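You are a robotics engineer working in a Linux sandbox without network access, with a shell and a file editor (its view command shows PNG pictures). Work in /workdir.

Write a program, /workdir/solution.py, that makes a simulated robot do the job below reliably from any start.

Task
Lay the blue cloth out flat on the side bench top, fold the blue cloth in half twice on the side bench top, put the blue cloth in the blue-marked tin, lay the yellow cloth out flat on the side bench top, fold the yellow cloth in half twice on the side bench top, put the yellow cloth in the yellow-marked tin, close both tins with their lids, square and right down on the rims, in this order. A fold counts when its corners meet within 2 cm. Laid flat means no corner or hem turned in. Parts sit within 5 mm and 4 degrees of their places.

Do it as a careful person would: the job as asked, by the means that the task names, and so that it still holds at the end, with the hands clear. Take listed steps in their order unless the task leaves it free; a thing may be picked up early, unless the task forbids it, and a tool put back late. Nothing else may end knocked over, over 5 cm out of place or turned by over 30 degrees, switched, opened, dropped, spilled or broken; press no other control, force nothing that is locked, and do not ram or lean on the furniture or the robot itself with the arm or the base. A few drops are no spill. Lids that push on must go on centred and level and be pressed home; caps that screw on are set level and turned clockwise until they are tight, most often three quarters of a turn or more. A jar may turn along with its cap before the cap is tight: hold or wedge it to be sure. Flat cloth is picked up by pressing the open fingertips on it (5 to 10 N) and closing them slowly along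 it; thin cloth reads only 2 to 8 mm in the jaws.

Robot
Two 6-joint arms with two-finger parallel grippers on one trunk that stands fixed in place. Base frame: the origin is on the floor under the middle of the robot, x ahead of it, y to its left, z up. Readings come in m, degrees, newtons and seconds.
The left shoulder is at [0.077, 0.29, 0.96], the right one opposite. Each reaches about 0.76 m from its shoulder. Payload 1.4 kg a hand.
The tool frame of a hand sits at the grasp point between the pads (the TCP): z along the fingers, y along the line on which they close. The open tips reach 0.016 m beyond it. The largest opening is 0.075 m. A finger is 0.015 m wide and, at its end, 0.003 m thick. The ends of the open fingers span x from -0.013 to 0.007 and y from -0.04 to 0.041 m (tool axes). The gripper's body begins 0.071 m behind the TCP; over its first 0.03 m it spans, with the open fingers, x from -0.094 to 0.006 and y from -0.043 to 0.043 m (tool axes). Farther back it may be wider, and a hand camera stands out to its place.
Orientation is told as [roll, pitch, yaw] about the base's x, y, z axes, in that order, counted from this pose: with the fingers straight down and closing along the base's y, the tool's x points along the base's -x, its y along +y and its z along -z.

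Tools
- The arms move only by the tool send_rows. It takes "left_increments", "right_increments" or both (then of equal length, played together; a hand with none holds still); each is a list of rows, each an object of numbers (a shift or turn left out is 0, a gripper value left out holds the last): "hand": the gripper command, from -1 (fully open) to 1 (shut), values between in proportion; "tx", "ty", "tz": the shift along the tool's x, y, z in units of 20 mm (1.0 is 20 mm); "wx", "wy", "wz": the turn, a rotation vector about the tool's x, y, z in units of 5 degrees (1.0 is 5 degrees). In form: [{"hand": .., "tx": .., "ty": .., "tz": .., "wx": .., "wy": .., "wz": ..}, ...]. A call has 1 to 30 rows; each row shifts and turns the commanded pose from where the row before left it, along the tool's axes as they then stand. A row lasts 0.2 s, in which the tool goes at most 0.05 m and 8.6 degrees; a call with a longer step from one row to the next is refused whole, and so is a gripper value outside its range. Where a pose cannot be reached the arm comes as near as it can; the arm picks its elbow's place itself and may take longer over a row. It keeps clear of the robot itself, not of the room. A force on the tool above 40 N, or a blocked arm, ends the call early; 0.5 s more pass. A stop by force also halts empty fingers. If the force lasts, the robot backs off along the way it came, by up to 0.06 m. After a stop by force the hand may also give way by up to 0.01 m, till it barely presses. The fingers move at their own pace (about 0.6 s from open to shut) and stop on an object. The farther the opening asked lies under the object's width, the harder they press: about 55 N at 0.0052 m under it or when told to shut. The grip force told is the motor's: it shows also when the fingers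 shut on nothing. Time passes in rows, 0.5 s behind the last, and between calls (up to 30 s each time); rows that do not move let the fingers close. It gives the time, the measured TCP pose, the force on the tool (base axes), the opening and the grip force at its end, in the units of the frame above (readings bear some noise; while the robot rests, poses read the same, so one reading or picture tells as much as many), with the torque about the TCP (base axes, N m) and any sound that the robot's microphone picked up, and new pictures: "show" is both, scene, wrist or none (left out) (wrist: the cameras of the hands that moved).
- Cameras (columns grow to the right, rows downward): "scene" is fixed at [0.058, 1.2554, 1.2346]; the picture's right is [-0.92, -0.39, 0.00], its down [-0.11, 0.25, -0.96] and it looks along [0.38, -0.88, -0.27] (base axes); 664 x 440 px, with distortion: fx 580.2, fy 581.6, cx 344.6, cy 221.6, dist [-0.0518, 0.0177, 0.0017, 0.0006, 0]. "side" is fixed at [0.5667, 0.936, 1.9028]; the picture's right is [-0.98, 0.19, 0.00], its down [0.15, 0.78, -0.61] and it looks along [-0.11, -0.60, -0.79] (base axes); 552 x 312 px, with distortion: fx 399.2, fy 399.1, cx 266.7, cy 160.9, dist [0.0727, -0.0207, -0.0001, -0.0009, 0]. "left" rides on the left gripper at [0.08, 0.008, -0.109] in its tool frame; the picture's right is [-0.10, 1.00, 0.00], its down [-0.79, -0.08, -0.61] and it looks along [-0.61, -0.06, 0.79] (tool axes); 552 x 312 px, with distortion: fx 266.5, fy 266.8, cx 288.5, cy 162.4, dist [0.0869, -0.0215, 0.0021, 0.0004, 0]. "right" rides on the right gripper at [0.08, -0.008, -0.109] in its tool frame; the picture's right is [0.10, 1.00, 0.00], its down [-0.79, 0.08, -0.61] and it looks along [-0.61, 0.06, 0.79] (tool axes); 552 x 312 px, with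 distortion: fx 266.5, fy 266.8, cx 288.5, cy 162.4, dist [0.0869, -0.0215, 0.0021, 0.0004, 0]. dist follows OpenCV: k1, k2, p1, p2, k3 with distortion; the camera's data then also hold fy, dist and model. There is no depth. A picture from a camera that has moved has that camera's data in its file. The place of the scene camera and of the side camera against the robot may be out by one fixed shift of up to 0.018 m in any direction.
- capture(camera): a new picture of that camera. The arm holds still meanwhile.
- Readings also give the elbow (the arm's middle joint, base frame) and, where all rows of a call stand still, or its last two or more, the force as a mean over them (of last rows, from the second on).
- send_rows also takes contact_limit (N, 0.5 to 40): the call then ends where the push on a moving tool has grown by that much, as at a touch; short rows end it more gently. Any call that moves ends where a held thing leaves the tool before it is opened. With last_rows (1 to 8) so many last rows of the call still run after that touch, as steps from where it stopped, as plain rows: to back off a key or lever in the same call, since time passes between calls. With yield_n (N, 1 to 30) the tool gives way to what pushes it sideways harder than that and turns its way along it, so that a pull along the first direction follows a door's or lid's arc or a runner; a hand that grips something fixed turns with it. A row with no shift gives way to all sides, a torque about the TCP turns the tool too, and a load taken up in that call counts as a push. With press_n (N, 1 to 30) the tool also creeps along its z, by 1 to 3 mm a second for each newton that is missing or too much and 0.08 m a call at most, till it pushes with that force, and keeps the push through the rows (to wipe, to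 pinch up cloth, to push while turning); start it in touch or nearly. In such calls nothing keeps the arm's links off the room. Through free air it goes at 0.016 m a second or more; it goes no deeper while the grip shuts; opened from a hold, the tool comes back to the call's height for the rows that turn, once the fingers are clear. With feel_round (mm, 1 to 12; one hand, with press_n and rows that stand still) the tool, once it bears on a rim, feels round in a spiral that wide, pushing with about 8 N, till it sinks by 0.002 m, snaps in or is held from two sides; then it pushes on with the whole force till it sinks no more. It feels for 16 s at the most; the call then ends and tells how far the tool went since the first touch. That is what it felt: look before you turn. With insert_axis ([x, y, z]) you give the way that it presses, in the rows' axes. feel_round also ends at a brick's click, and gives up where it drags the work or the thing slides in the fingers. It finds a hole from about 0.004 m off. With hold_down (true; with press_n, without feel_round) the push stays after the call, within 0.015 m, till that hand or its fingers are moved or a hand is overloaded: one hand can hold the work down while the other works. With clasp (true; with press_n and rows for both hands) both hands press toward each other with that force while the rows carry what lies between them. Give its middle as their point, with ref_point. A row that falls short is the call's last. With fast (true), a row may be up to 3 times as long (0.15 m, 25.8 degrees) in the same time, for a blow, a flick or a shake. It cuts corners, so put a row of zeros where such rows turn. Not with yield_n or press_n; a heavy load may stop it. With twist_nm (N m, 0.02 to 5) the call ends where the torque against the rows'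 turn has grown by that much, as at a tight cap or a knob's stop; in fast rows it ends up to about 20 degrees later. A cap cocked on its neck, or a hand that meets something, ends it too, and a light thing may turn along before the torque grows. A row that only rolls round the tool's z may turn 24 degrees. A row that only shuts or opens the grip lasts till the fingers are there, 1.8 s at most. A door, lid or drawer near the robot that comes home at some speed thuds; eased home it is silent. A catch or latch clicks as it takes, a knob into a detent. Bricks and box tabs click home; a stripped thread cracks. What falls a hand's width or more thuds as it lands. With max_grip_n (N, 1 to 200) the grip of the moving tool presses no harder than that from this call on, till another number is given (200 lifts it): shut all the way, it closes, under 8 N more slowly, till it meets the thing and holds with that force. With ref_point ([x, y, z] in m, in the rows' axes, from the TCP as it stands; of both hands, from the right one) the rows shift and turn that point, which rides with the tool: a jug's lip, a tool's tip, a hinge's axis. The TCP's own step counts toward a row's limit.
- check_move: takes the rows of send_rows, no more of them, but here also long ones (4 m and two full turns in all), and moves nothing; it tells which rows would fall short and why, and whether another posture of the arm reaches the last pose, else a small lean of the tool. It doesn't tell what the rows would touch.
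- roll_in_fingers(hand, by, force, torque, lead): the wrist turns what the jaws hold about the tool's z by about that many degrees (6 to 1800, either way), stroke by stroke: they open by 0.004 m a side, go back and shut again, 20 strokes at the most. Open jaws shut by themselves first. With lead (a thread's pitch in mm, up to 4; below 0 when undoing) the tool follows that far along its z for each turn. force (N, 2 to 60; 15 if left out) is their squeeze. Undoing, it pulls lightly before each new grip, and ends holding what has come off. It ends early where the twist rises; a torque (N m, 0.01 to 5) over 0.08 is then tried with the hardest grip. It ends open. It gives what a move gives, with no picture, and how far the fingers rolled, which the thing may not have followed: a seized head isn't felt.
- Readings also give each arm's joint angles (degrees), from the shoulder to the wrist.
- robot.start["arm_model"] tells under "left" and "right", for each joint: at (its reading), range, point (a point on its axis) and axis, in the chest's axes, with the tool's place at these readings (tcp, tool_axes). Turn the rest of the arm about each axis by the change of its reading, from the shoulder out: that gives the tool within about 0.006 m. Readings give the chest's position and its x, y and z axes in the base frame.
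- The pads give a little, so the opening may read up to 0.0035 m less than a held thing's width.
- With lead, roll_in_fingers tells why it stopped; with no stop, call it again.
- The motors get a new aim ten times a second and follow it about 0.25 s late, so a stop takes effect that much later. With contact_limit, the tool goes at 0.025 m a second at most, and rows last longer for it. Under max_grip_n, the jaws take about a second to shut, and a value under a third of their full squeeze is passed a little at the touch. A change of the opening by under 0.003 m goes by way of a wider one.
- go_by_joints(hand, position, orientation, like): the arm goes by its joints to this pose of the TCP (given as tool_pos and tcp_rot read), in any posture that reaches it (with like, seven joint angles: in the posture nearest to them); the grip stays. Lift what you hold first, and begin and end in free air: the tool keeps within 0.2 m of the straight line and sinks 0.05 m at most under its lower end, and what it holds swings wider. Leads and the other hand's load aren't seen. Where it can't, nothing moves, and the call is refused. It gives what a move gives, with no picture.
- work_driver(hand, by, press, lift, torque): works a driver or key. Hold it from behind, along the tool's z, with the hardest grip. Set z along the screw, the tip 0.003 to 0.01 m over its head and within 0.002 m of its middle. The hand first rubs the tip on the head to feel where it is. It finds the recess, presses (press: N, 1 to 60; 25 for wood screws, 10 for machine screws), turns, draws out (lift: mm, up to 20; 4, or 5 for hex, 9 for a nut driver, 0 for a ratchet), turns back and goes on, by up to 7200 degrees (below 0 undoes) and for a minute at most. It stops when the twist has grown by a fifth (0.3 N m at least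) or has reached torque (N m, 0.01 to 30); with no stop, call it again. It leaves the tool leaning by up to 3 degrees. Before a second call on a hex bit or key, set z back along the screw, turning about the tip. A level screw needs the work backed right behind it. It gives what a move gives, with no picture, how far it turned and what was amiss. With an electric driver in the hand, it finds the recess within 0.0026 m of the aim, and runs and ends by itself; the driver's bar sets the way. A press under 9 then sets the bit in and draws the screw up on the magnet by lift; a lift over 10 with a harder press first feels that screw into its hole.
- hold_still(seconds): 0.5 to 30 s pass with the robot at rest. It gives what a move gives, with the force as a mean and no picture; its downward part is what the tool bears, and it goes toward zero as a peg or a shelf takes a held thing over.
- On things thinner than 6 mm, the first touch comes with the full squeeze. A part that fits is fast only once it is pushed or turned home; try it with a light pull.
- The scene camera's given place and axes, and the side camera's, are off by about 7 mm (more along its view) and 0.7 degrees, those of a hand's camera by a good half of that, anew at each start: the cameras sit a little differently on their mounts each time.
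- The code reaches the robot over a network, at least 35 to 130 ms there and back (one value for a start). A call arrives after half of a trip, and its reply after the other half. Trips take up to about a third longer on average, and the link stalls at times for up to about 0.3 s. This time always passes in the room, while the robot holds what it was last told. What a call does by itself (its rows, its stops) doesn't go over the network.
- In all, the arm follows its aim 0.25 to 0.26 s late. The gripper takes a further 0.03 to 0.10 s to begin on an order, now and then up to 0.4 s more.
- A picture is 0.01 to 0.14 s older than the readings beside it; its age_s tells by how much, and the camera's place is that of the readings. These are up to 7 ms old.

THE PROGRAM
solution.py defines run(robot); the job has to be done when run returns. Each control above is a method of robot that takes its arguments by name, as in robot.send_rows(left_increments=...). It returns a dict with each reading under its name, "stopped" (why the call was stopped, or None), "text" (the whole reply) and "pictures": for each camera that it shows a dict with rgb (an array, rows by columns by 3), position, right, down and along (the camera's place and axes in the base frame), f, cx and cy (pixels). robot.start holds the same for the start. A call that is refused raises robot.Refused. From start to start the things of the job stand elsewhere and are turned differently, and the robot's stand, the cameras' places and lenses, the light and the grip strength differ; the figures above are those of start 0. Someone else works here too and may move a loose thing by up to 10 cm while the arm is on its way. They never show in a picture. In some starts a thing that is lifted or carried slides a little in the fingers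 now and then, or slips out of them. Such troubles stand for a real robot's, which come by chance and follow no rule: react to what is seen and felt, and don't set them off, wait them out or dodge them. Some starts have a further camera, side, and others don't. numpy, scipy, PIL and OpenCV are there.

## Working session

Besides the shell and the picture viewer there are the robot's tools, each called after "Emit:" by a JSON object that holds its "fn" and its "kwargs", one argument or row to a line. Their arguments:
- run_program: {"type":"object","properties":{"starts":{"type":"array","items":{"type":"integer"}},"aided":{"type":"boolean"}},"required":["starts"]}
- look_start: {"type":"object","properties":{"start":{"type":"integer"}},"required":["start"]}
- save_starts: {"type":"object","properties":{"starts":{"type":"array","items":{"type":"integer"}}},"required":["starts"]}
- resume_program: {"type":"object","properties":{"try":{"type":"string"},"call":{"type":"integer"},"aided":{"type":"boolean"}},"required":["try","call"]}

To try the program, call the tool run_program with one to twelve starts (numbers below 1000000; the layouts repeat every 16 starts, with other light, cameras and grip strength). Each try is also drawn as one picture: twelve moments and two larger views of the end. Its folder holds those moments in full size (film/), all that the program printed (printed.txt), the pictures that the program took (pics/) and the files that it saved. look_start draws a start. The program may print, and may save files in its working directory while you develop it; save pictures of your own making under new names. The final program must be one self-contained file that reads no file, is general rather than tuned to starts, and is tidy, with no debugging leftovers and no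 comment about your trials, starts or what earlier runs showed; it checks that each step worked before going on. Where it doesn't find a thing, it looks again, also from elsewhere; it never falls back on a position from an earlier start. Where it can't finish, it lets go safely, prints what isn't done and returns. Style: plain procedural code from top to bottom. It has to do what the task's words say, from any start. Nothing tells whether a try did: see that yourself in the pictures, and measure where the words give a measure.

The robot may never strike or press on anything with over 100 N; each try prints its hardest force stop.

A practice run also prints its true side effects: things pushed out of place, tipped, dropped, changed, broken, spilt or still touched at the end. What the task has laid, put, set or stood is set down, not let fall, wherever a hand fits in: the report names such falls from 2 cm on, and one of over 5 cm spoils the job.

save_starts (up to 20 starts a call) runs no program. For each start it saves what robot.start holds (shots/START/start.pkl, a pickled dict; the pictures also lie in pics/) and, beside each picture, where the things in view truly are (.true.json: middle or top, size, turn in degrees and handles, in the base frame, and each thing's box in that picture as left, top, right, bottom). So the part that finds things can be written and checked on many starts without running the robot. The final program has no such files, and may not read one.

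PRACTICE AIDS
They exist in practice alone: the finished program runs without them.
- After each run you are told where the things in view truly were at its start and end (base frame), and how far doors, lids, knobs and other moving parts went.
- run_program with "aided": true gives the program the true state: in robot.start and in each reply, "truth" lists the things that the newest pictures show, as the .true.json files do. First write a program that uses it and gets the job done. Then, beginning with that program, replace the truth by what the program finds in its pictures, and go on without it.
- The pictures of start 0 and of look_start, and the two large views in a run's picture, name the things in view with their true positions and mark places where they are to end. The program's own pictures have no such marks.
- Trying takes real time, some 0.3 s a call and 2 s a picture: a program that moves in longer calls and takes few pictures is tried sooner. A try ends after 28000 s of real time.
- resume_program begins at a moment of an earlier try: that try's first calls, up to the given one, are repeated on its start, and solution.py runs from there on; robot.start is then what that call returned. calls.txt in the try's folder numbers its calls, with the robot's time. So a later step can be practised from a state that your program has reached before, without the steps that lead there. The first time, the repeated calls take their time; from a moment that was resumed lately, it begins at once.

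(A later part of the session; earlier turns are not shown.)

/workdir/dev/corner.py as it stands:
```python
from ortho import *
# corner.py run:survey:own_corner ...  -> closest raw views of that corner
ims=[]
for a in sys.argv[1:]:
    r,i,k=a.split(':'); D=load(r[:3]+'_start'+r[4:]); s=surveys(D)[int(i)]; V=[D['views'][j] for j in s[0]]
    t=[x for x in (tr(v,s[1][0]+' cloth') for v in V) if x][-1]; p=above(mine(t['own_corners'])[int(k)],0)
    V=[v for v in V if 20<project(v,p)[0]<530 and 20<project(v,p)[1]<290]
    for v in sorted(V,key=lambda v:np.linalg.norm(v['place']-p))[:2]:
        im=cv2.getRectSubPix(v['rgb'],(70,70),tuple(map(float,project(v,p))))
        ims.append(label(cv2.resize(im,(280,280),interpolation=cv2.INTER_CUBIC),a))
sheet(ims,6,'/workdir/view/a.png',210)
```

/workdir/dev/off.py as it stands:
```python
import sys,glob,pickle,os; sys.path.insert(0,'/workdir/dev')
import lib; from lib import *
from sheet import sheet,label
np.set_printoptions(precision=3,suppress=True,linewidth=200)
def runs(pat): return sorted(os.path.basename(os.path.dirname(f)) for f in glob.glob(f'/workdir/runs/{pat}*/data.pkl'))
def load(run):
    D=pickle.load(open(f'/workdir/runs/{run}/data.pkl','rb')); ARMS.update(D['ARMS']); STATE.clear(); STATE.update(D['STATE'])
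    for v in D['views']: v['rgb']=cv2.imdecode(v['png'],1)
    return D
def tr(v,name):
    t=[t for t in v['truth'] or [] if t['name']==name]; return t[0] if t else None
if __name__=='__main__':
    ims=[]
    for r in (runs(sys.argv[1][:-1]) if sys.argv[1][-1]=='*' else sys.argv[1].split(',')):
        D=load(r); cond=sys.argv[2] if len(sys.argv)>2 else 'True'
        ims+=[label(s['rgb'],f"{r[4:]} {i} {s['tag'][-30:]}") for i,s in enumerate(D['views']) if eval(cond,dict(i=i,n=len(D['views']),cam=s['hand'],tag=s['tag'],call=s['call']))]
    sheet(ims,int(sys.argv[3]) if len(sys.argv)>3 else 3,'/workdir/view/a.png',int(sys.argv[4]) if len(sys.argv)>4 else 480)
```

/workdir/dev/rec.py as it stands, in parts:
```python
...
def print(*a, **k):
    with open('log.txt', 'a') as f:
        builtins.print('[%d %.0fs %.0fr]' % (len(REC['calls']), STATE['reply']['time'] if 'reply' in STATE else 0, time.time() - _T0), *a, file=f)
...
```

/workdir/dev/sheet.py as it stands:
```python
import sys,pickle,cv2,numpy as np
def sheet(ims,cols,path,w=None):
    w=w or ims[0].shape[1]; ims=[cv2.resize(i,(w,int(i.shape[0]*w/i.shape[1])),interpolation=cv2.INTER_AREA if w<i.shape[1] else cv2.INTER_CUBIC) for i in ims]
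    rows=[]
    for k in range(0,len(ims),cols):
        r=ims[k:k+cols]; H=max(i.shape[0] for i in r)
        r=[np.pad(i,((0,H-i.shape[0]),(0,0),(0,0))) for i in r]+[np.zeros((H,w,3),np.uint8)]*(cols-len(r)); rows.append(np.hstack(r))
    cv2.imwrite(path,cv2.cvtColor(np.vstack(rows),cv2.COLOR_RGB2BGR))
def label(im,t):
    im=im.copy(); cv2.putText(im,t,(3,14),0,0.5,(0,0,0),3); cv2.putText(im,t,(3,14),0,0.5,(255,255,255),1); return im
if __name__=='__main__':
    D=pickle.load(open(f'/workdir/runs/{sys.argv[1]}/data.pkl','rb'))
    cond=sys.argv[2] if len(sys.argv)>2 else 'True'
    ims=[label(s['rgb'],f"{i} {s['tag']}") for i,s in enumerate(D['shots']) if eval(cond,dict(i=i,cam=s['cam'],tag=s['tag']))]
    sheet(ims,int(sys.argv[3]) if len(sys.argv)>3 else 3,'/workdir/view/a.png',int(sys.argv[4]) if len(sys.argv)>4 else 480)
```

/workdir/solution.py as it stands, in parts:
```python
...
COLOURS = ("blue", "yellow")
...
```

View /workdir/view/a.png

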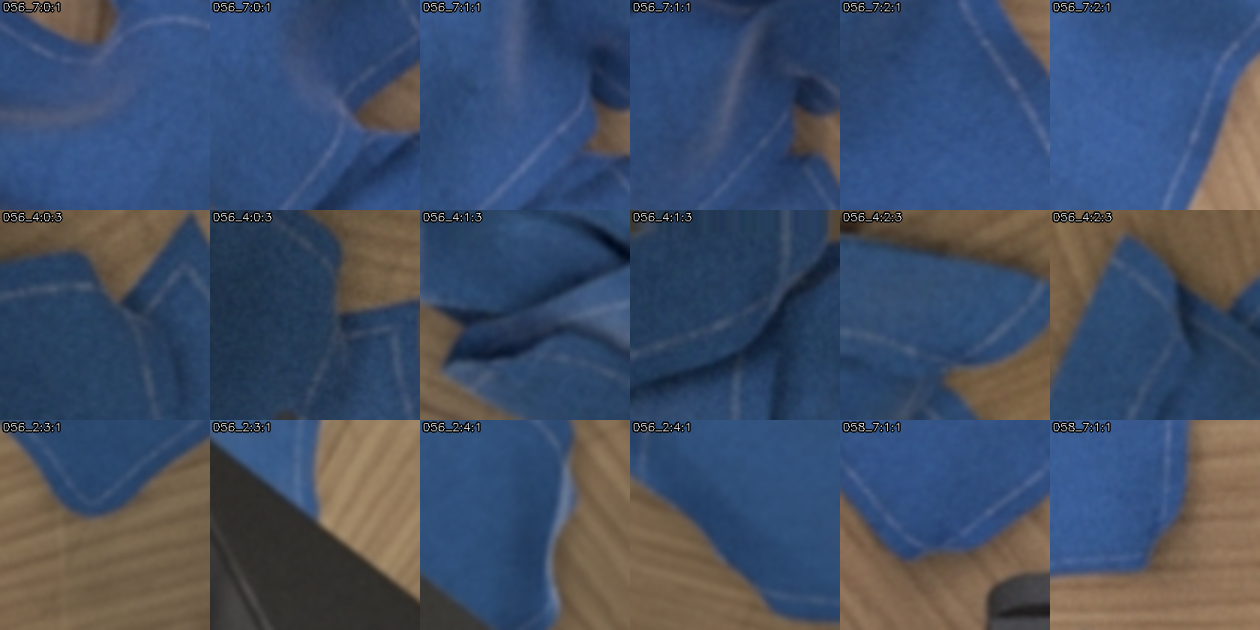

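```bash
cd /workdir; for r in 047_start4 047_start7; do dev/L $r "pinch |state|fold" 135 | head -20 | sed 's/ top [0-9]*//; s/ tilt.*//' | tr '\n' ';'; echo; done; cd dev; python3 corner.py 047_4:0:3 047_4:2:3 047_4:3:3 047_7:3:1 047_7:4:1 047_7:5:1; ls ../shots | tr '\n' ' '; python3 - <<'E'
import json,glob
for s in (4,20,7,23):
    for f in glob.glob(f'/workdir/shots/{s}/pics/*scene*.true.json'):
        T=json.load(open(f)); T=T if isinstance(T,list) else T.get('things',T)
        print(s,[t for t in T if t['name']=='blue cloth'])
E
```

```text
== 047_start4;[82] state open 0.3 sides [ 32 78 85 128.] diag [158 53.] z [ 1 1 16 1.];[92] pinch left [0.21 0.35] yaw 64 lean 0 corner 0 off 10 gap 0.0;[104] pinch left [0.21 0.35] yaw 64 lean 0 corner 0 off 4 gap 0.0;[115] pinch left [0.21 0.35] yaw 64 lean 0 corner 0 off 18 gap 0.0;[131] state open 0.34 sides [ 18 87 84 140.] diag [152 82.] z [ 1 1 25 1.];[141] pinch left [0.29 0.34] yaw -21 lean 0 corner 1 off 54 gap 0.0;[157] pinch left [0.29 0.34] yaw -21 lean 0 corner 0 off 62 gap 2.2;[168] pinch right [0.26 0.14] yaw -40 lean 0 corner 2 off 71 gap 0.0;[182] pinch right [0.26 0.14] yaw -40 lean 0 corner 2 off 61 gap 1.8;[207] state open 0.41 sides [ 28 142 116 231.] diag [256 119.] z [ 1 11 1 1.];[215] pinch left [0.45 0.17] yaw -98 lean 9 corner 3 off 8 gap 1.8;[226] pinch right [ 0.42 -0.02] yaw 82 lean 9 corner 2 off 28 gap 1.8;[245] state open 0.93 sides [233 231 233 226.] diag [349 302.] z [1 1 3 1.];[255] pinch left [0.27 0.19] yaw -90 lean 9 corner 3 off 29 gap 1.6;
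== 047_start7;[79] state open 0.3 sides [ 61 76 115 160.] diag [190 56.] z [1 1 1 1.];[88] pinch left [0.25 0.39] yaw 25 lean 3 corner 3 off 16 gap 1.8;[97] pinch right [0.25 0.27] yaw 72 lean 39 corner 2 off 63 gap 1.8;[117] state open 0.55 sides [213 93 106 181.] diag [192 200.] z [1 1 8 2.];[123] pinch left [0.26 0.21] yaw 80 lean 0 corner 3 off 6 gap 1.3;[134] pinch right [0.47 0.2 ] yaw 66 lean 42 corner 0 off 6 gap 1.5;[154] state open 0.78 sides [231 147 224 232.] diag [293 293.] z [3 1 1 1.];[163] pinch left [0.5 0.17] yaw -90 lean 9 corner 3 off 44 gap 2.0;[174] pinch right [ 0.51 -0.02] yaw 90 lean 33 corner 0 off 24 gap 2.0;[195] state open 0.84 sides [225 161 227 230.] diag [291 303.] z [18 1 1 4.];[202] pinch left [0.31 0.14] yaw -76 lean 9 corner 2 off 35 gap 1.8;[212] pinch right [ 0.35 -0.03] yaw 104 lean 9 corner 1 off 24 gap 1.8;[232] state open 0.92 sides [236 214 229 222.] diag [319 318.] z [9 1 2 3.];[241] pinch left [0.49 0.14] yaw -20 lean 0 corner 3 off 44 gap 1.5;[251] pinch right [ 0.48 -0.04] yaw 2 lean 15 corner 0 off 41 gap 1.8;[271] state open 0.87 sides [243 166 203 241.] diag [324 269.] z [6 1 1 1.];[280] pinch left [0.51 0.18] yaw -0 lean 6 corner 3 off 10 gap 1.7;[289] pinch right [ 0.52 -0.06] yaw 12 lean 18 corner 0 off 43 gap 1.8;[309] state open 0.84 sides [239 175 221 205.] diag [305 291.] z [7 1 1 1.];
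0 1 10 11 12 13 14 15 2 3 4 5 6 7 8 9 4 [{'name': 'blue cloth', 'centre': [0.264, 0.274, 0.744], 'corners': [[0.287, 0.164, 0.743], [0.282, 0.36, 0.731], [0.217, 0.357, 0.731], [0.2, 0.221, 0.74]], 'top_z': 0.775, 'own_corners': [[0.217, 0.357, 0.731], [0.272, 0.301, 0.731], [0.297, 0.221, 0.746], [0.225, 0.326, 0.731]], 'lies_open': 0.3, 'box': [393, 270, 467, 334]}]
7 [{'name': 'blue cloth', 'centre': [0.321, 0.336, 0.748], 'corners': [[0.337, 0.215, 0.731], [0.368, 0.414, 0.737], [0.307, 0.439, 0.731], [0.264, 0.269, 0.744]], 'top_z': 0.783, 'own_corners': [[0.307, 0.439, 0.731], [0.319, 0.364, 0.731], [0.355, 0.255, 0.731], [0.27, 0.391, 0.731]], 'lies_open': 0.3, 'box': [253, 144, 289, 179]}]
```

View /workdir/view/a.png

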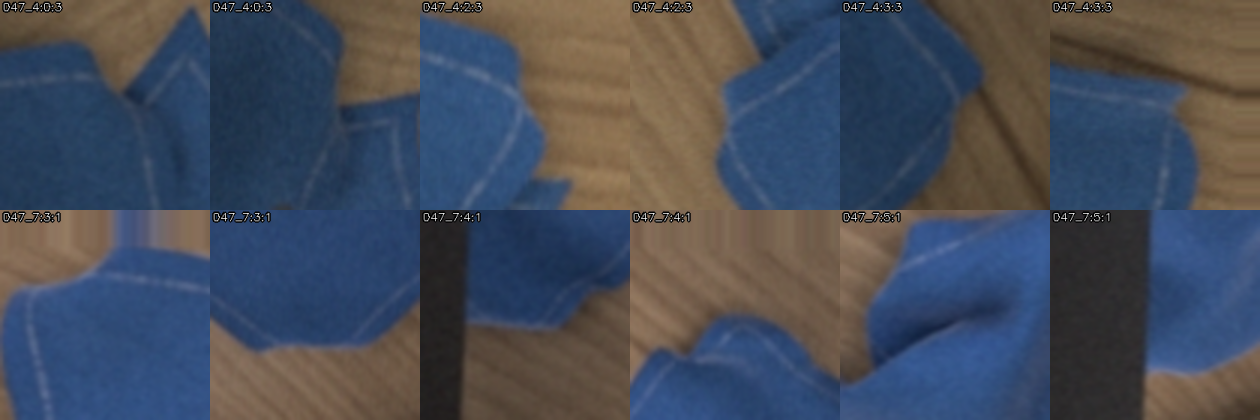

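```bash
cd /workdir; tail -1 runs/057_start7/log.txt; tail -1 runs/058_start7/log.txt; grep MARK runs/058_start7/log.txt; ls -la --time-style=full-iso solution.py runs/058_start7/mark* runs/058_start7/log.txt | awk '{print $7,$9}'; nproc; free -g | head -2; cd dev; python3 - <<'E'
from off import *
for r in ('055_start21','056_start5'):
    D=load(r)
    for c in COLOURS:
        print(r,next((t['own_corners'] for v in D['views'] if (t:=tr(v,c+' cloth'))),None))
E
```

```text
[101 552s 840r] cpu 7
[118 574s 421r] cpu 4
[65 489s 251r] MARK flipped 260
[118 574s 421r] MARK plowed 313
19:39:13.792368460 runs/058_start7/log.txt
19:36:24.034495427 runs/058_start7/mark_260.pkl
19:39:13.787498794 runs/058_start7/mark_313.pkl
19:31:50.072241629 solution.py
2
               total        used        free      shared  buff/cache   available
Mem:               3           0           3           0           0           3
055_start21 [[0.304, 0.392, 0.736], [0.334, 0.327, 0.731], [0.371, 0.203, 0.74], [0.282, 0.344, 0.731]]
055_start21 [[0.43, 0.311, 0.735], [0.488, 0.284, 0.73], [0.657, 0.321, 0.731], [0.598, 0.381, 0.731]]
056_start5 [[0.304, 0.392, 0.736], [0.334, 0.327, 0.731], [0.371, 0.203, 0.74], [0.282, 0.344, 0.731]]
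056_start5 [[0.43, 0.311, 0.735], [0.488, 0.284, 0.73], [0.657, 0.321, 0.731], [0.598, 0.381, 0.731]]
```

```bash
cd /workdir; ls dev; wc -l dev/p*.py; cat dev/build.py
```

```text
L
__pycache__
ba.py
build.py
calls.py
corner.py
crop.py
ed.py
feas.py
film.py
fit.py
kin.py
lib.py
off.py
ortho.py
p1_arm.py
p2_vision.py
p3_cloth.py
p4_hold.py
p5_flat.py
p6_fold.py
p7_lids.py
probe.pkl
queue.txt
rec.py
shapes.py
sheet.py
summ.py
t_a.py
t_b.py
t_body.py
t_cal.py
t_l.py
tucks.py
vis.py
x_body.py
x_cal.py
x_dyn.py
x_f1.py
x_flat.py
x_fold.py
x_lid.py
x_lv.py
x_one.py
x_pinch.py
x_sc.py
x_scoop.py
x_sw.py
x_tin.py
x_two.py
zoom.py
  398 dev/p1_arm.py
  311 dev/p2_vision.py
  210 dev/p3_cloth.py
  308 dev/p4_hold.py
  195 dev/p5_flat.py
   98 dev/p6_fold.py
  232 dev/p7_lids.py
 1752 total
import sys,glob
src=''.join(open(f).read() for f in sorted(glob.glob('/workdir/dev/p[0-9]_*.py')))
open('/workdir/dev/lib.py','w').write(src)
if len(sys.argv)>1 and sys.argv[1]=='lib': sys.exit()
if len(sys.argv)>1:
    src+=open('/workdir/dev/rec.py').read()+open(f'/workdir/dev/{sys.argv[1]}.py').read()+'''
_run = run
def run(robot):
    try: _run(Rec(robot))
    except Exception: print(traceback.format_exc()); builtins.print('CRASH', traceback.format_exc()[-300:])
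    finally: dump()
'''
open('/workdir/solution.py','w').write(src.rstrip()+'\n'); compile(src,'s','exec')
```

```bash
cd /workdir; cat dev/p1_arm.py
```

```text
"""Lay out two cloths, fold each twice, put each in its tin and close the tins.

A pose is (position, rotation matrix) of a tool in the base frame. Lengths are in
metres and angles in radians.
"""
import itertools

import cv2
import numpy as np
from scipy import ndimage
from scipy.optimize import least_squares
from scipy.spatial.transform import Rotation

DEG = np.pi / 180
HANDS = ("left", "right")
OTHER = {"left": "right", "right": "left"}
SIDE = {"left": 1, "right": -1}
COLOURS = ("blue", "yellow")
UP = np.array([0.0, 0.0, 1.0])
FINGERS_DOWN = np.diag([-1.0, 1.0, -1.0])
OPEN = 0.075
TIP = np.array([0.002, 0.0, 0.014])  # between the fingertips, tool frame

# Joints: heading, shoulder, elbow, wrist pitch, wrist swing, roll.
JOINT_LOW = np.array([-140, -60, 42, -70, -84, -113]) * DEG  # a straighter elbow follows badly
JOINT_HIGH = np.array([140, 112, 155, 99, 84, 113]) * DEG
JOINT_FRICTION = np.array([0.3, 1.3, 0.75, 0.55, 0.55, 0.65]) * DEG
JOINT_PLAY = np.array([0.16, 0.08, 0.03, 0.03, 0.12, 0.15]) * DEG
JOINT_SAG = 0.07 * DEG  # per N m
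JOINT_STIFFNESS = np.array([80, 80, 80, 12, 12, 12])  # N m per radian

# Balls (tool x, y, z, radius) that enclose a gripper with its camera.
HAND_BALLS = np.array([[-0.004, 0, 0.0, 0.016], [-0.03, 0.028, -0.046, 0.014], [-0.03, -0.028, -0.046, 0.014],
                       [-0.084, 0.034, -0.072, 0.013], [-0.084, -0.034, -0.072, 0.013],
                       [-0.003, 0.036, -0.084, 0.012], [-0.003, -0.036, -0.084, 0.012], [-0.044, 0, -0.09, 0.035],
                       [-0.042, 0, -0.14, 0.033], [0.085, 0, -0.117, 0.018], [0.035, 0, -0.119, 0.012]])
ARM_ROOM = 0.028  # to be kept between the arms
CLEAR = 0.09  # a tool this high over the bench passes over all that is on it

ARMS = {}   # per hand: geometry, calibration and the state of its command
STATE = {}  # the robot, its last reply and what is known of the bench


# ---------------------------------------------------------------- geometry

def turn(vector):
    return cv2.Rodrigues(np.asarray(vector, float))[0]


def turn_of(matrix):
    return Rotation.from_matrix(matrix).as_rotvec()


def unit(vector):
    return vector / max(np.linalg.norm(vector), 1e-9)


def distance(a, b):
    return float(np.linalg.norm(np.asarray(a)[:2] - np.asarray(b)[:2]))


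def heading(vector):
    return float(np.arctan2(vector[1], vector[0]))


def toward(angle):
    return np.array([np.cos(angle), np.sin(angle)])


def wrap(angle, period=2 * np.pi):
    return (angle + period / 2) % period - period / 2


def above(point, height):
    """The point at this height over the bench top."""
    return np.array([point[0], point[1], STATE["bench_z"] + height])


def attitude(yaw, lean=0.0, lean_to=None):
    """Tool rotation: the camera faces yaw and the fingers point lean off the vertical toward lean_to."""
    lean_to = yaw if lean_to is None else lean_to
    return turn(lean * np.array([np.sin(lean_to), -np.cos(lean_to), 0])) @ turn(yaw * UP) @ FINGERS_DOWN


def yaw_of(rotation):
    return wrap(heading(rotation[:, 1]) - np.pi / 2)


def tip_pose(spot, height, rotation):
    return above(spot, height) - rotation @ TIP, rotation


def tip_of(pose):
    return pose[0] + pose[1] @ TIP


def leant(pose, lean, lean_to):
    """The pose tilted about its fingertips, so that the fingers point more toward lean_to."""
    rotation = turn(lean * np.array([np.sin(lean_to), -np.cos(lean_to), 0])) @ pose[1]
    return tip_of(pose) - rotation @ TIP, rotation


# ---------------------------------------------------------------- arm model

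def read_pose(reply, hand):
    rotation = Rotation.from_euler("xyz", reply[hand + "_tcp_rot"], degrees=True).as_matrix()
    return np.array(reply[hand + "_tool_pos"]), rotation @ FINGERS_DOWN


def set_up(robot):
    STATE.clear()
    STATE.update(robot=robot, reply=robot.start, bench_z=robot.start["chest position"][2] - 0.23, far=np.inf,
                 tins={}, lids={}, closed=[], cloths={}, tried=[], chance=np.random.default_rng(0))
    for hand in HANDS:
        model = robot.start["arm_model"][hand]
        point, axis = np.array(model["point"]), np.array(model["axis"])
        wrist = point[5] + axis[5] * ((point[6] - point[5]) @ axis[5])
        ARMS[hand] = dict(
            base=np.r_[point[0][:2], point[1][2]] + robot.start["chest position"],
            links=[distance(point[1], point[0]), np.linalg.norm(point[3] - point[1]),
                   np.linalg.norm(point[4] - point[3]), np.linalg.norm(wrist - point[4])],
            tcp=np.array(model["tool_axes"]) @ (model["tcp"] - wrist),
            offset=np.zeros(6), shift=np.zeros(3), lens_shift=np.zeros(3), lens_turn=np.zeros(3),
            command=read_pose(robot.start, hand), bias=np.zeros(6), going=np.zeros(6), gap=OPEN, adrift=False)
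        ARMS[hand]["joints"] = solve(hand, ARMS[hand]["command"])


def chain(hand, joints):
    """Places of shoulder, elbow and both wrist joints, and the tool's pose, of the ideal arm."""
    arm = ARMS[hand]
    frame = turn(joints[0] * UP)
    places = [arm["base"] + frame[:, 0] * arm["links"][0]]
    for k in (1, 2, 3):
        frame = frame @ turn([0, joints[k], 0])
        places.append(places[-1] + frame[:, 2] * arm["links"][k])
    frame = frame @ turn([joints[4], 0, 0]) @ turn(joints[5] * UP)
    return np.array(places), (places[-1] + frame @ arm["tcp"], frame)


def solve(hand, pose):
    """Joint angles of the ideal arm for a pose; the elbow is straight where the pose is too far."""
    arm = ARMS[hand]
    out, upper, fore, drop = arm["links"]
    wrist = pose[0] - pose[1] @ arm["tcp"] - arm["base"]
    local = turn(-heading(wrist) * UP) @ pose[1]
    pitch = np.arctan2(local[0, 2], local[2, 2]) % (2 * np.pi)
    r, z = np.hypot(wrist[0], wrist[1]) - out - drop * np.sin(pitch), wrist[2] - drop * np.cos(pitch)
    bend = np.arccos(np.clip((r * r + z * z - upper ** 2 - fore ** 2) / (2 * upper * fore), -1, 1))
    lift = np.arctan2(r, z) - np.arctan2(fore * np.sin(bend), upper + fore * np.cos(bend))
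    return np.array([heading(wrist), lift, bend, pitch - lift - bend,
                     -np.arcsin(np.clip(local[1, 2], -1, 1)), np.arctan2(local[1, 0], local[1, 1])])


def give(hand, joints, force):
    """How far the joints give when the fingertips push with this force."""
    tips = [tip_of(chain(hand, joints + 0.001 * step)[1]) for step in np.vstack([np.zeros(6), np.eye(6)])]
    return (np.array(tips[1:]) - tips[0]) @ force / 0.001 / JOINT_STIFFNESS


def sag(hand, joints):
    """How far the pitch joints give under the arm's own weight."""
    reach = np.array(ARMS[hand]["links"][1:]) * np.sin(np.cumsum(joints[1:4])) * [31, 19, 23]
    return JOINT_SAG * np.r_[0, np.cumsum(reach[::-1])[::-1], 0, 0]


def true_pose(hand, joints, going):
    """Where the tool really is at these joint readings, by the calibration."""
    arm = ARMS[hand]
    position, rotation = chain(hand, joints + arm["offset"] + sag(hand, joints) - JOINT_PLAY * going)[1]
    return position + arm["shift"], rotation


def joints_for(hand, pose):
    """The joint readings at which the tool really is at this pose."""
    joints = solve(hand, (pose[0] - ARMS[hand]["shift"], pose[1])) - ARMS[hand]["offset"]
    return joints - sag(hand, joints)


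def measured(hand):
    return true_pose(hand, solve(hand, read_pose(STATE["reply"], hand)), ARMS[hand]["going"])


def aimed(hand):
    """The pose that the next path starts from: the measured one, or the aim of a tool that presses."""
    return true_pose(hand, ARMS[hand]["joints"], ARMS[hand]["going"])


def ball_centres(pose):
    return pose[0] + HAND_BALLS[:, :3] @ pose[1].T


def leeway(hand, pose):
    """The smallest angle by which the joints stay in range and the gripper off the trunk, wall and bench."""
    joints = joints_for(hand, pose)
    x, y, z = (ball_centres(chain(hand, joints)[1]) - ARMS[hand]["base"]).T
    plate = np.hypot(np.maximum(x - 0.124, 0), np.maximum(np.abs(z + 0.138) - 0.036, 0))
    foot = np.sqrt(x * x + y * y + np.maximum(z, 0) ** 2) - 0.075
    x, _, z = ball_centres(pose).T
    bench = np.r_[1, z[1:] - min(STATE["bench_z"], z[0] - 0.012)]
    room = np.min([plate, foot, STATE["far"] - x, bench] - HAND_BALLS[:, 3])
    return min((joints - JOINT_LOW).min(), (JOINT_HIGH - joints).min(), room / 0.35)


def balls(hand, pose):
    """Centres and radii of balls that enclose the gripper, wrist and forearm."""
    places = chain(hand, solve(hand, pose))[0]
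    motor = places[3] + np.r_[unit((places[3] - places[0])[:2]) * 0.05, 0]
    centres = np.vstack([ball_centres(pose), motor, places[3], places[2],
                         0.7 * places[2] + 0.3 * places[1], 0.4 * places[2] + 0.6 * places[1], places[1]])
    return centres, np.r_[HAND_BALLS[:, 3], 0.04, 0.035, 0.05, 0.055, 0.04, 0.065]


def clearance(poses):
    """The room between the two arms; a hand that is not named stays where it is."""
    (a, ra), (b, rb) = (balls(hand, poses.get(hand) or aimed(hand)) for hand in HANDS)
    return (np.linalg.norm(a[:, None] - b, axis=2) - ra[:, None] - rb).min()


# ---------------------------------------------------------------- motion

def steps_between(a, b, stride, swing=6 * DEG):
    return int(np.ceil(max(np.linalg.norm(b[0] - a[0]) / stride, np.linalg.norm(turn_of(a[1].T @ b[1])) / swing, 1)))


def straight(a, b, count):
    """count poses from a (left out) to b."""
    swing = turn_of(a[1].T @ b[1])
    return [(a[0] + (b[0] - a[0]) * k / count, a[1] @ turn(swing * k / count)) for k in range(1, count + 1)]


def command_for(hand, pose, force):
    """The command that takes the tool on to pose and pushes with the force there; every joint is led by its friction."""
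    arm = ARMS[hand]
    joints = joints_for(hand, pose)
    change = joints + JOINT_PLAY * arm["going"] - arm["joints"]
    arm["going"] = np.clip(arm["going"] + change / (0.12 * DEG), -1, 1)
    arm["joints"] = joints + JOINT_PLAY * arm["going"]
    led = arm["joints"] + arm["bias"] + JOINT_FRICTION * arm["going"]
    if force.any():
        led += give(hand, joints, force)
    return chain(hand, np.clip(led, JOINT_LOW - np.array([2, 2, 25, 2, 2, 2]) * DEG, JOINT_HIGH + 2 * DEG))[1]


def row_to(hand, command, gap):
    position, rotation = ARMS[hand]["command"]
    values = np.r_[rotation.T @ (command[0] - position) / 0.02, turn_of(rotation.T @ command[1]) / (5 * DEG),
                   np.clip(1 - 2 * gap / OPEN, -1, 1)]
    ARMS[hand].update(command=command, gap=gap)
    return dict(zip(("tx", "ty", "tz", "wx", "wy", "wz", "hand"), map(float, values)))


def cut_short():
    """Why the last call didn't take the tools to their aims, or None."""
    return STATE["reply"]["stopped"] or ("out of reach" if "out of reach" in STATE["reply"]["text"] else None)


def take_reading(hand):
    """Learn how far the resting arm lies off its command; start afresh if the command was cut short."""
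    arm = ARMS[hand]
    pose = read_pose(STATE["reply"], hand)
    arm["joints"] = solve(hand, pose)
    arm["bias"] = solve(hand, arm["command"]) - arm["joints"] - JOINT_FRICTION * arm["going"]
    if cut_short() or np.abs(arm["bias"]).max() > 6 * DEG:
        arm.update(command=pose, bias=np.zeros(6), going=np.zeros(6), adrift=True)


def item(values, k):
    values = np.atleast_1d(values)
    return values[min(k, len(values) - 1)]


def play(paths, gaps=None, push=0, slants=None, rest=0, free=True, **options):
    """Run the hands along paths of poses, one pose a row.

    Each hand's gap, and the downward push in newtons, is one value or one for each pose.
    A hand's slant is the sideways force (x, y) for each newton of push.
    free says that nothing holds the tools back at the end. Returns False if the robot stopped early.
    """
    count = max(len(path) for path in paths.values())
    rows = {hand: [] for hand in paths}
    for k in range(count + rest):
        commands = {hand: command_for(hand, path[min(k, len(path) - 1)], item(push, k) * np.r_[(slants or {}).get(hand, [0, 0]), -1])
                    for hand, path in paths.items()}
        parts = max(steps_between(ARMS[hand]["command"], commands[hand], 0.049, 8.4 * DEG) for hand in paths)
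        for hand in paths:
            gap = item((gaps or {}).get(hand, ARMS[hand]["gap"]), k)
            for part in straight(ARMS[hand]["command"], commands[hand], parts):
                rows[hand].append(row_to(hand, part, gap))
    for first in range(0, len(next(iter(rows.values()))), 30):
        batch = {hand + "_increments": rows[hand][first:first + 30] for hand in paths}
        STATE["reply"] = STATE["robot"].send_rows(**batch, **options)
        if cut_short():
            print("move cut short:", cut_short())
            break
    if free or cut_short():
        for hand in paths:
            take_reading(hand)
    return not cut_short()


def move(goals, stride=0.035, **options):
    """Move the tools in straight lines; they arrive together."""
    count = max(steps_between(aimed(hand), goal, stride) for hand, goal in goals.items())
    return play({hand: straight(aimed(hand), goal, count) for hand, goal in goals.items()}, **options)


def settle(goals, within=0.001):
    """Correct what friction has left of the way to the goals."""
    for _ in range(3):
        off = {hand: goal for hand, goal in goals.items() if steps_between(measured(hand), goal, within, within * 8) > 1}
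        if not off:
            break
        move(off, rest=2)


def rise(hands, height, **options):
    """Lift the tools straight up to at least this height over the bench, leaning as the wrists need it."""
    goals = {}
    for hand in hands:
        position, rotation = measured(hand)
        if position[2] < STATE["bench_z"] + height - 0.005:
            goals[hand] = within_reach(hand, (above(position, height), rotation))
    return move(goals, **options) if goals else True


def within_reach(hand, pose):
    """The pose, leant toward or away from the shoulder as far as is needed to reach it."""
    tried = []
    for lean in sorted(range(-40, 80, 2), key=abs):
        option = leant(pose, lean * DEG, heading(pose[0] - ARMS[hand]["base"]))
        tried.append((leeway(hand, option), option))
        if tried[-1][0] > DEG:
            break
    return max(tried, key=lambda each: each[0])[1]


def apart(poses):
    """The poses within reach; two hands lean away from each other as far as they need to."""
    way = heading(tip_of(poses["right"]) - tip_of(poses["left"])) if len(poses) == 2 else 0
    for lean in np.arange(0, 45, 3) * DEG:
        option = {hand: within_reach(hand, leant(pose, SIDE[hand] * lean, way)) for hand, pose in poses.items()}
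        if len(poses) == 1 or clearance(option) > ARM_ROOM:
            break
    return option


def joint_path(hand, goal):
    """Poses along an even turn of all joints to goal, kept above the lower of its two ends."""
    first, last = joints_for(hand, aimed(hand)), joints_for(hand, goal)
    count = max(steps_between(aimed(hand), goal, 0.04, 7 * DEG), int(np.abs(last - first).max() / (9 * DEG)))
    floor = min(aimed(hand)[0][2], goal[0][2])
    path = [true_pose(hand, first + (last - first) * k / count, 0) for k in range(1, count + 1)]
    return [within_reach(hand, (np.r_[position[:2], max(position[2], floor)], rotation))
            for position, rotation in path[:-1]] + [goal]


def rest_pose(hand):
    base = ARMS[hand]["base"]
    return base + [0.26, SIDE[hand] * 0.1, -0.01], attitude(SIDE[hand] * 10 * DEG, 8 * DEG)


def regain(hand):
    """Give an empty hand whose command was cut short a known one again."""
    arm = ARMS[hand]
    position, rotation = chain(hand, joints_for(hand, within_reach(hand, measured(hand))))[1]
    angles = Rotation.from_matrix(rotation @ FINGERS_DOWN).as_euler("xyz", degrees=True)
    try:
        STATE["reply"] = STATE["robot"].go_by_joints(hand=hand, position=position.tolist(), orientation=angles.tolist())
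    except STATE["robot"].Refused:
        return
    arm.update(command=(position, rotation), going=np.zeros(6), adrift=False)
    take_reading(hand)


def travel(goals, **options):
    """Go through free air to the goals; an empty hand that is in the way makes room first."""
    rise(goals, CLEAR)
    for hand in goals:
        if ARMS[hand]["adrift"]:
            regain(hand)
    paths = {hand: joint_path(hand, goal) for hand, goal in goals.items()}
    count = max(len(path) for path in paths.values())
    room = min(clearance({hand: path[min(k, len(path) - 1)] for hand, path in paths.items()}) for k in range(count))
    if room < min(ARM_ROOM, clearance({}) - 0.002):
        idle = [hand for hand in HANDS if hand not in goals and ARMS[hand]["gap"] > 0]
        rise(idle, CLEAR)
        move({hand: aside(hand, aimed(hand)) for hand in idle or goals})
        play({hand: joint_path(hand, rest_pose(hand) if idle else aside(hand, goals[hand])) for hand in idle or goals})
        paths = {hand: joint_path(hand, goal) for hand, goal in goals.items()}
    return play(paths, **options)


def aside(hand, pose):
    return within_reach(hand, (pose[0] + [0, SIDE[hand] * 0.09, 0.01], pose[1]))


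def park(hands=HANDS):
    travel({hand: rest_pose(hand) for hand in hands}, gaps={hand: OPEN for hand in hands})
```

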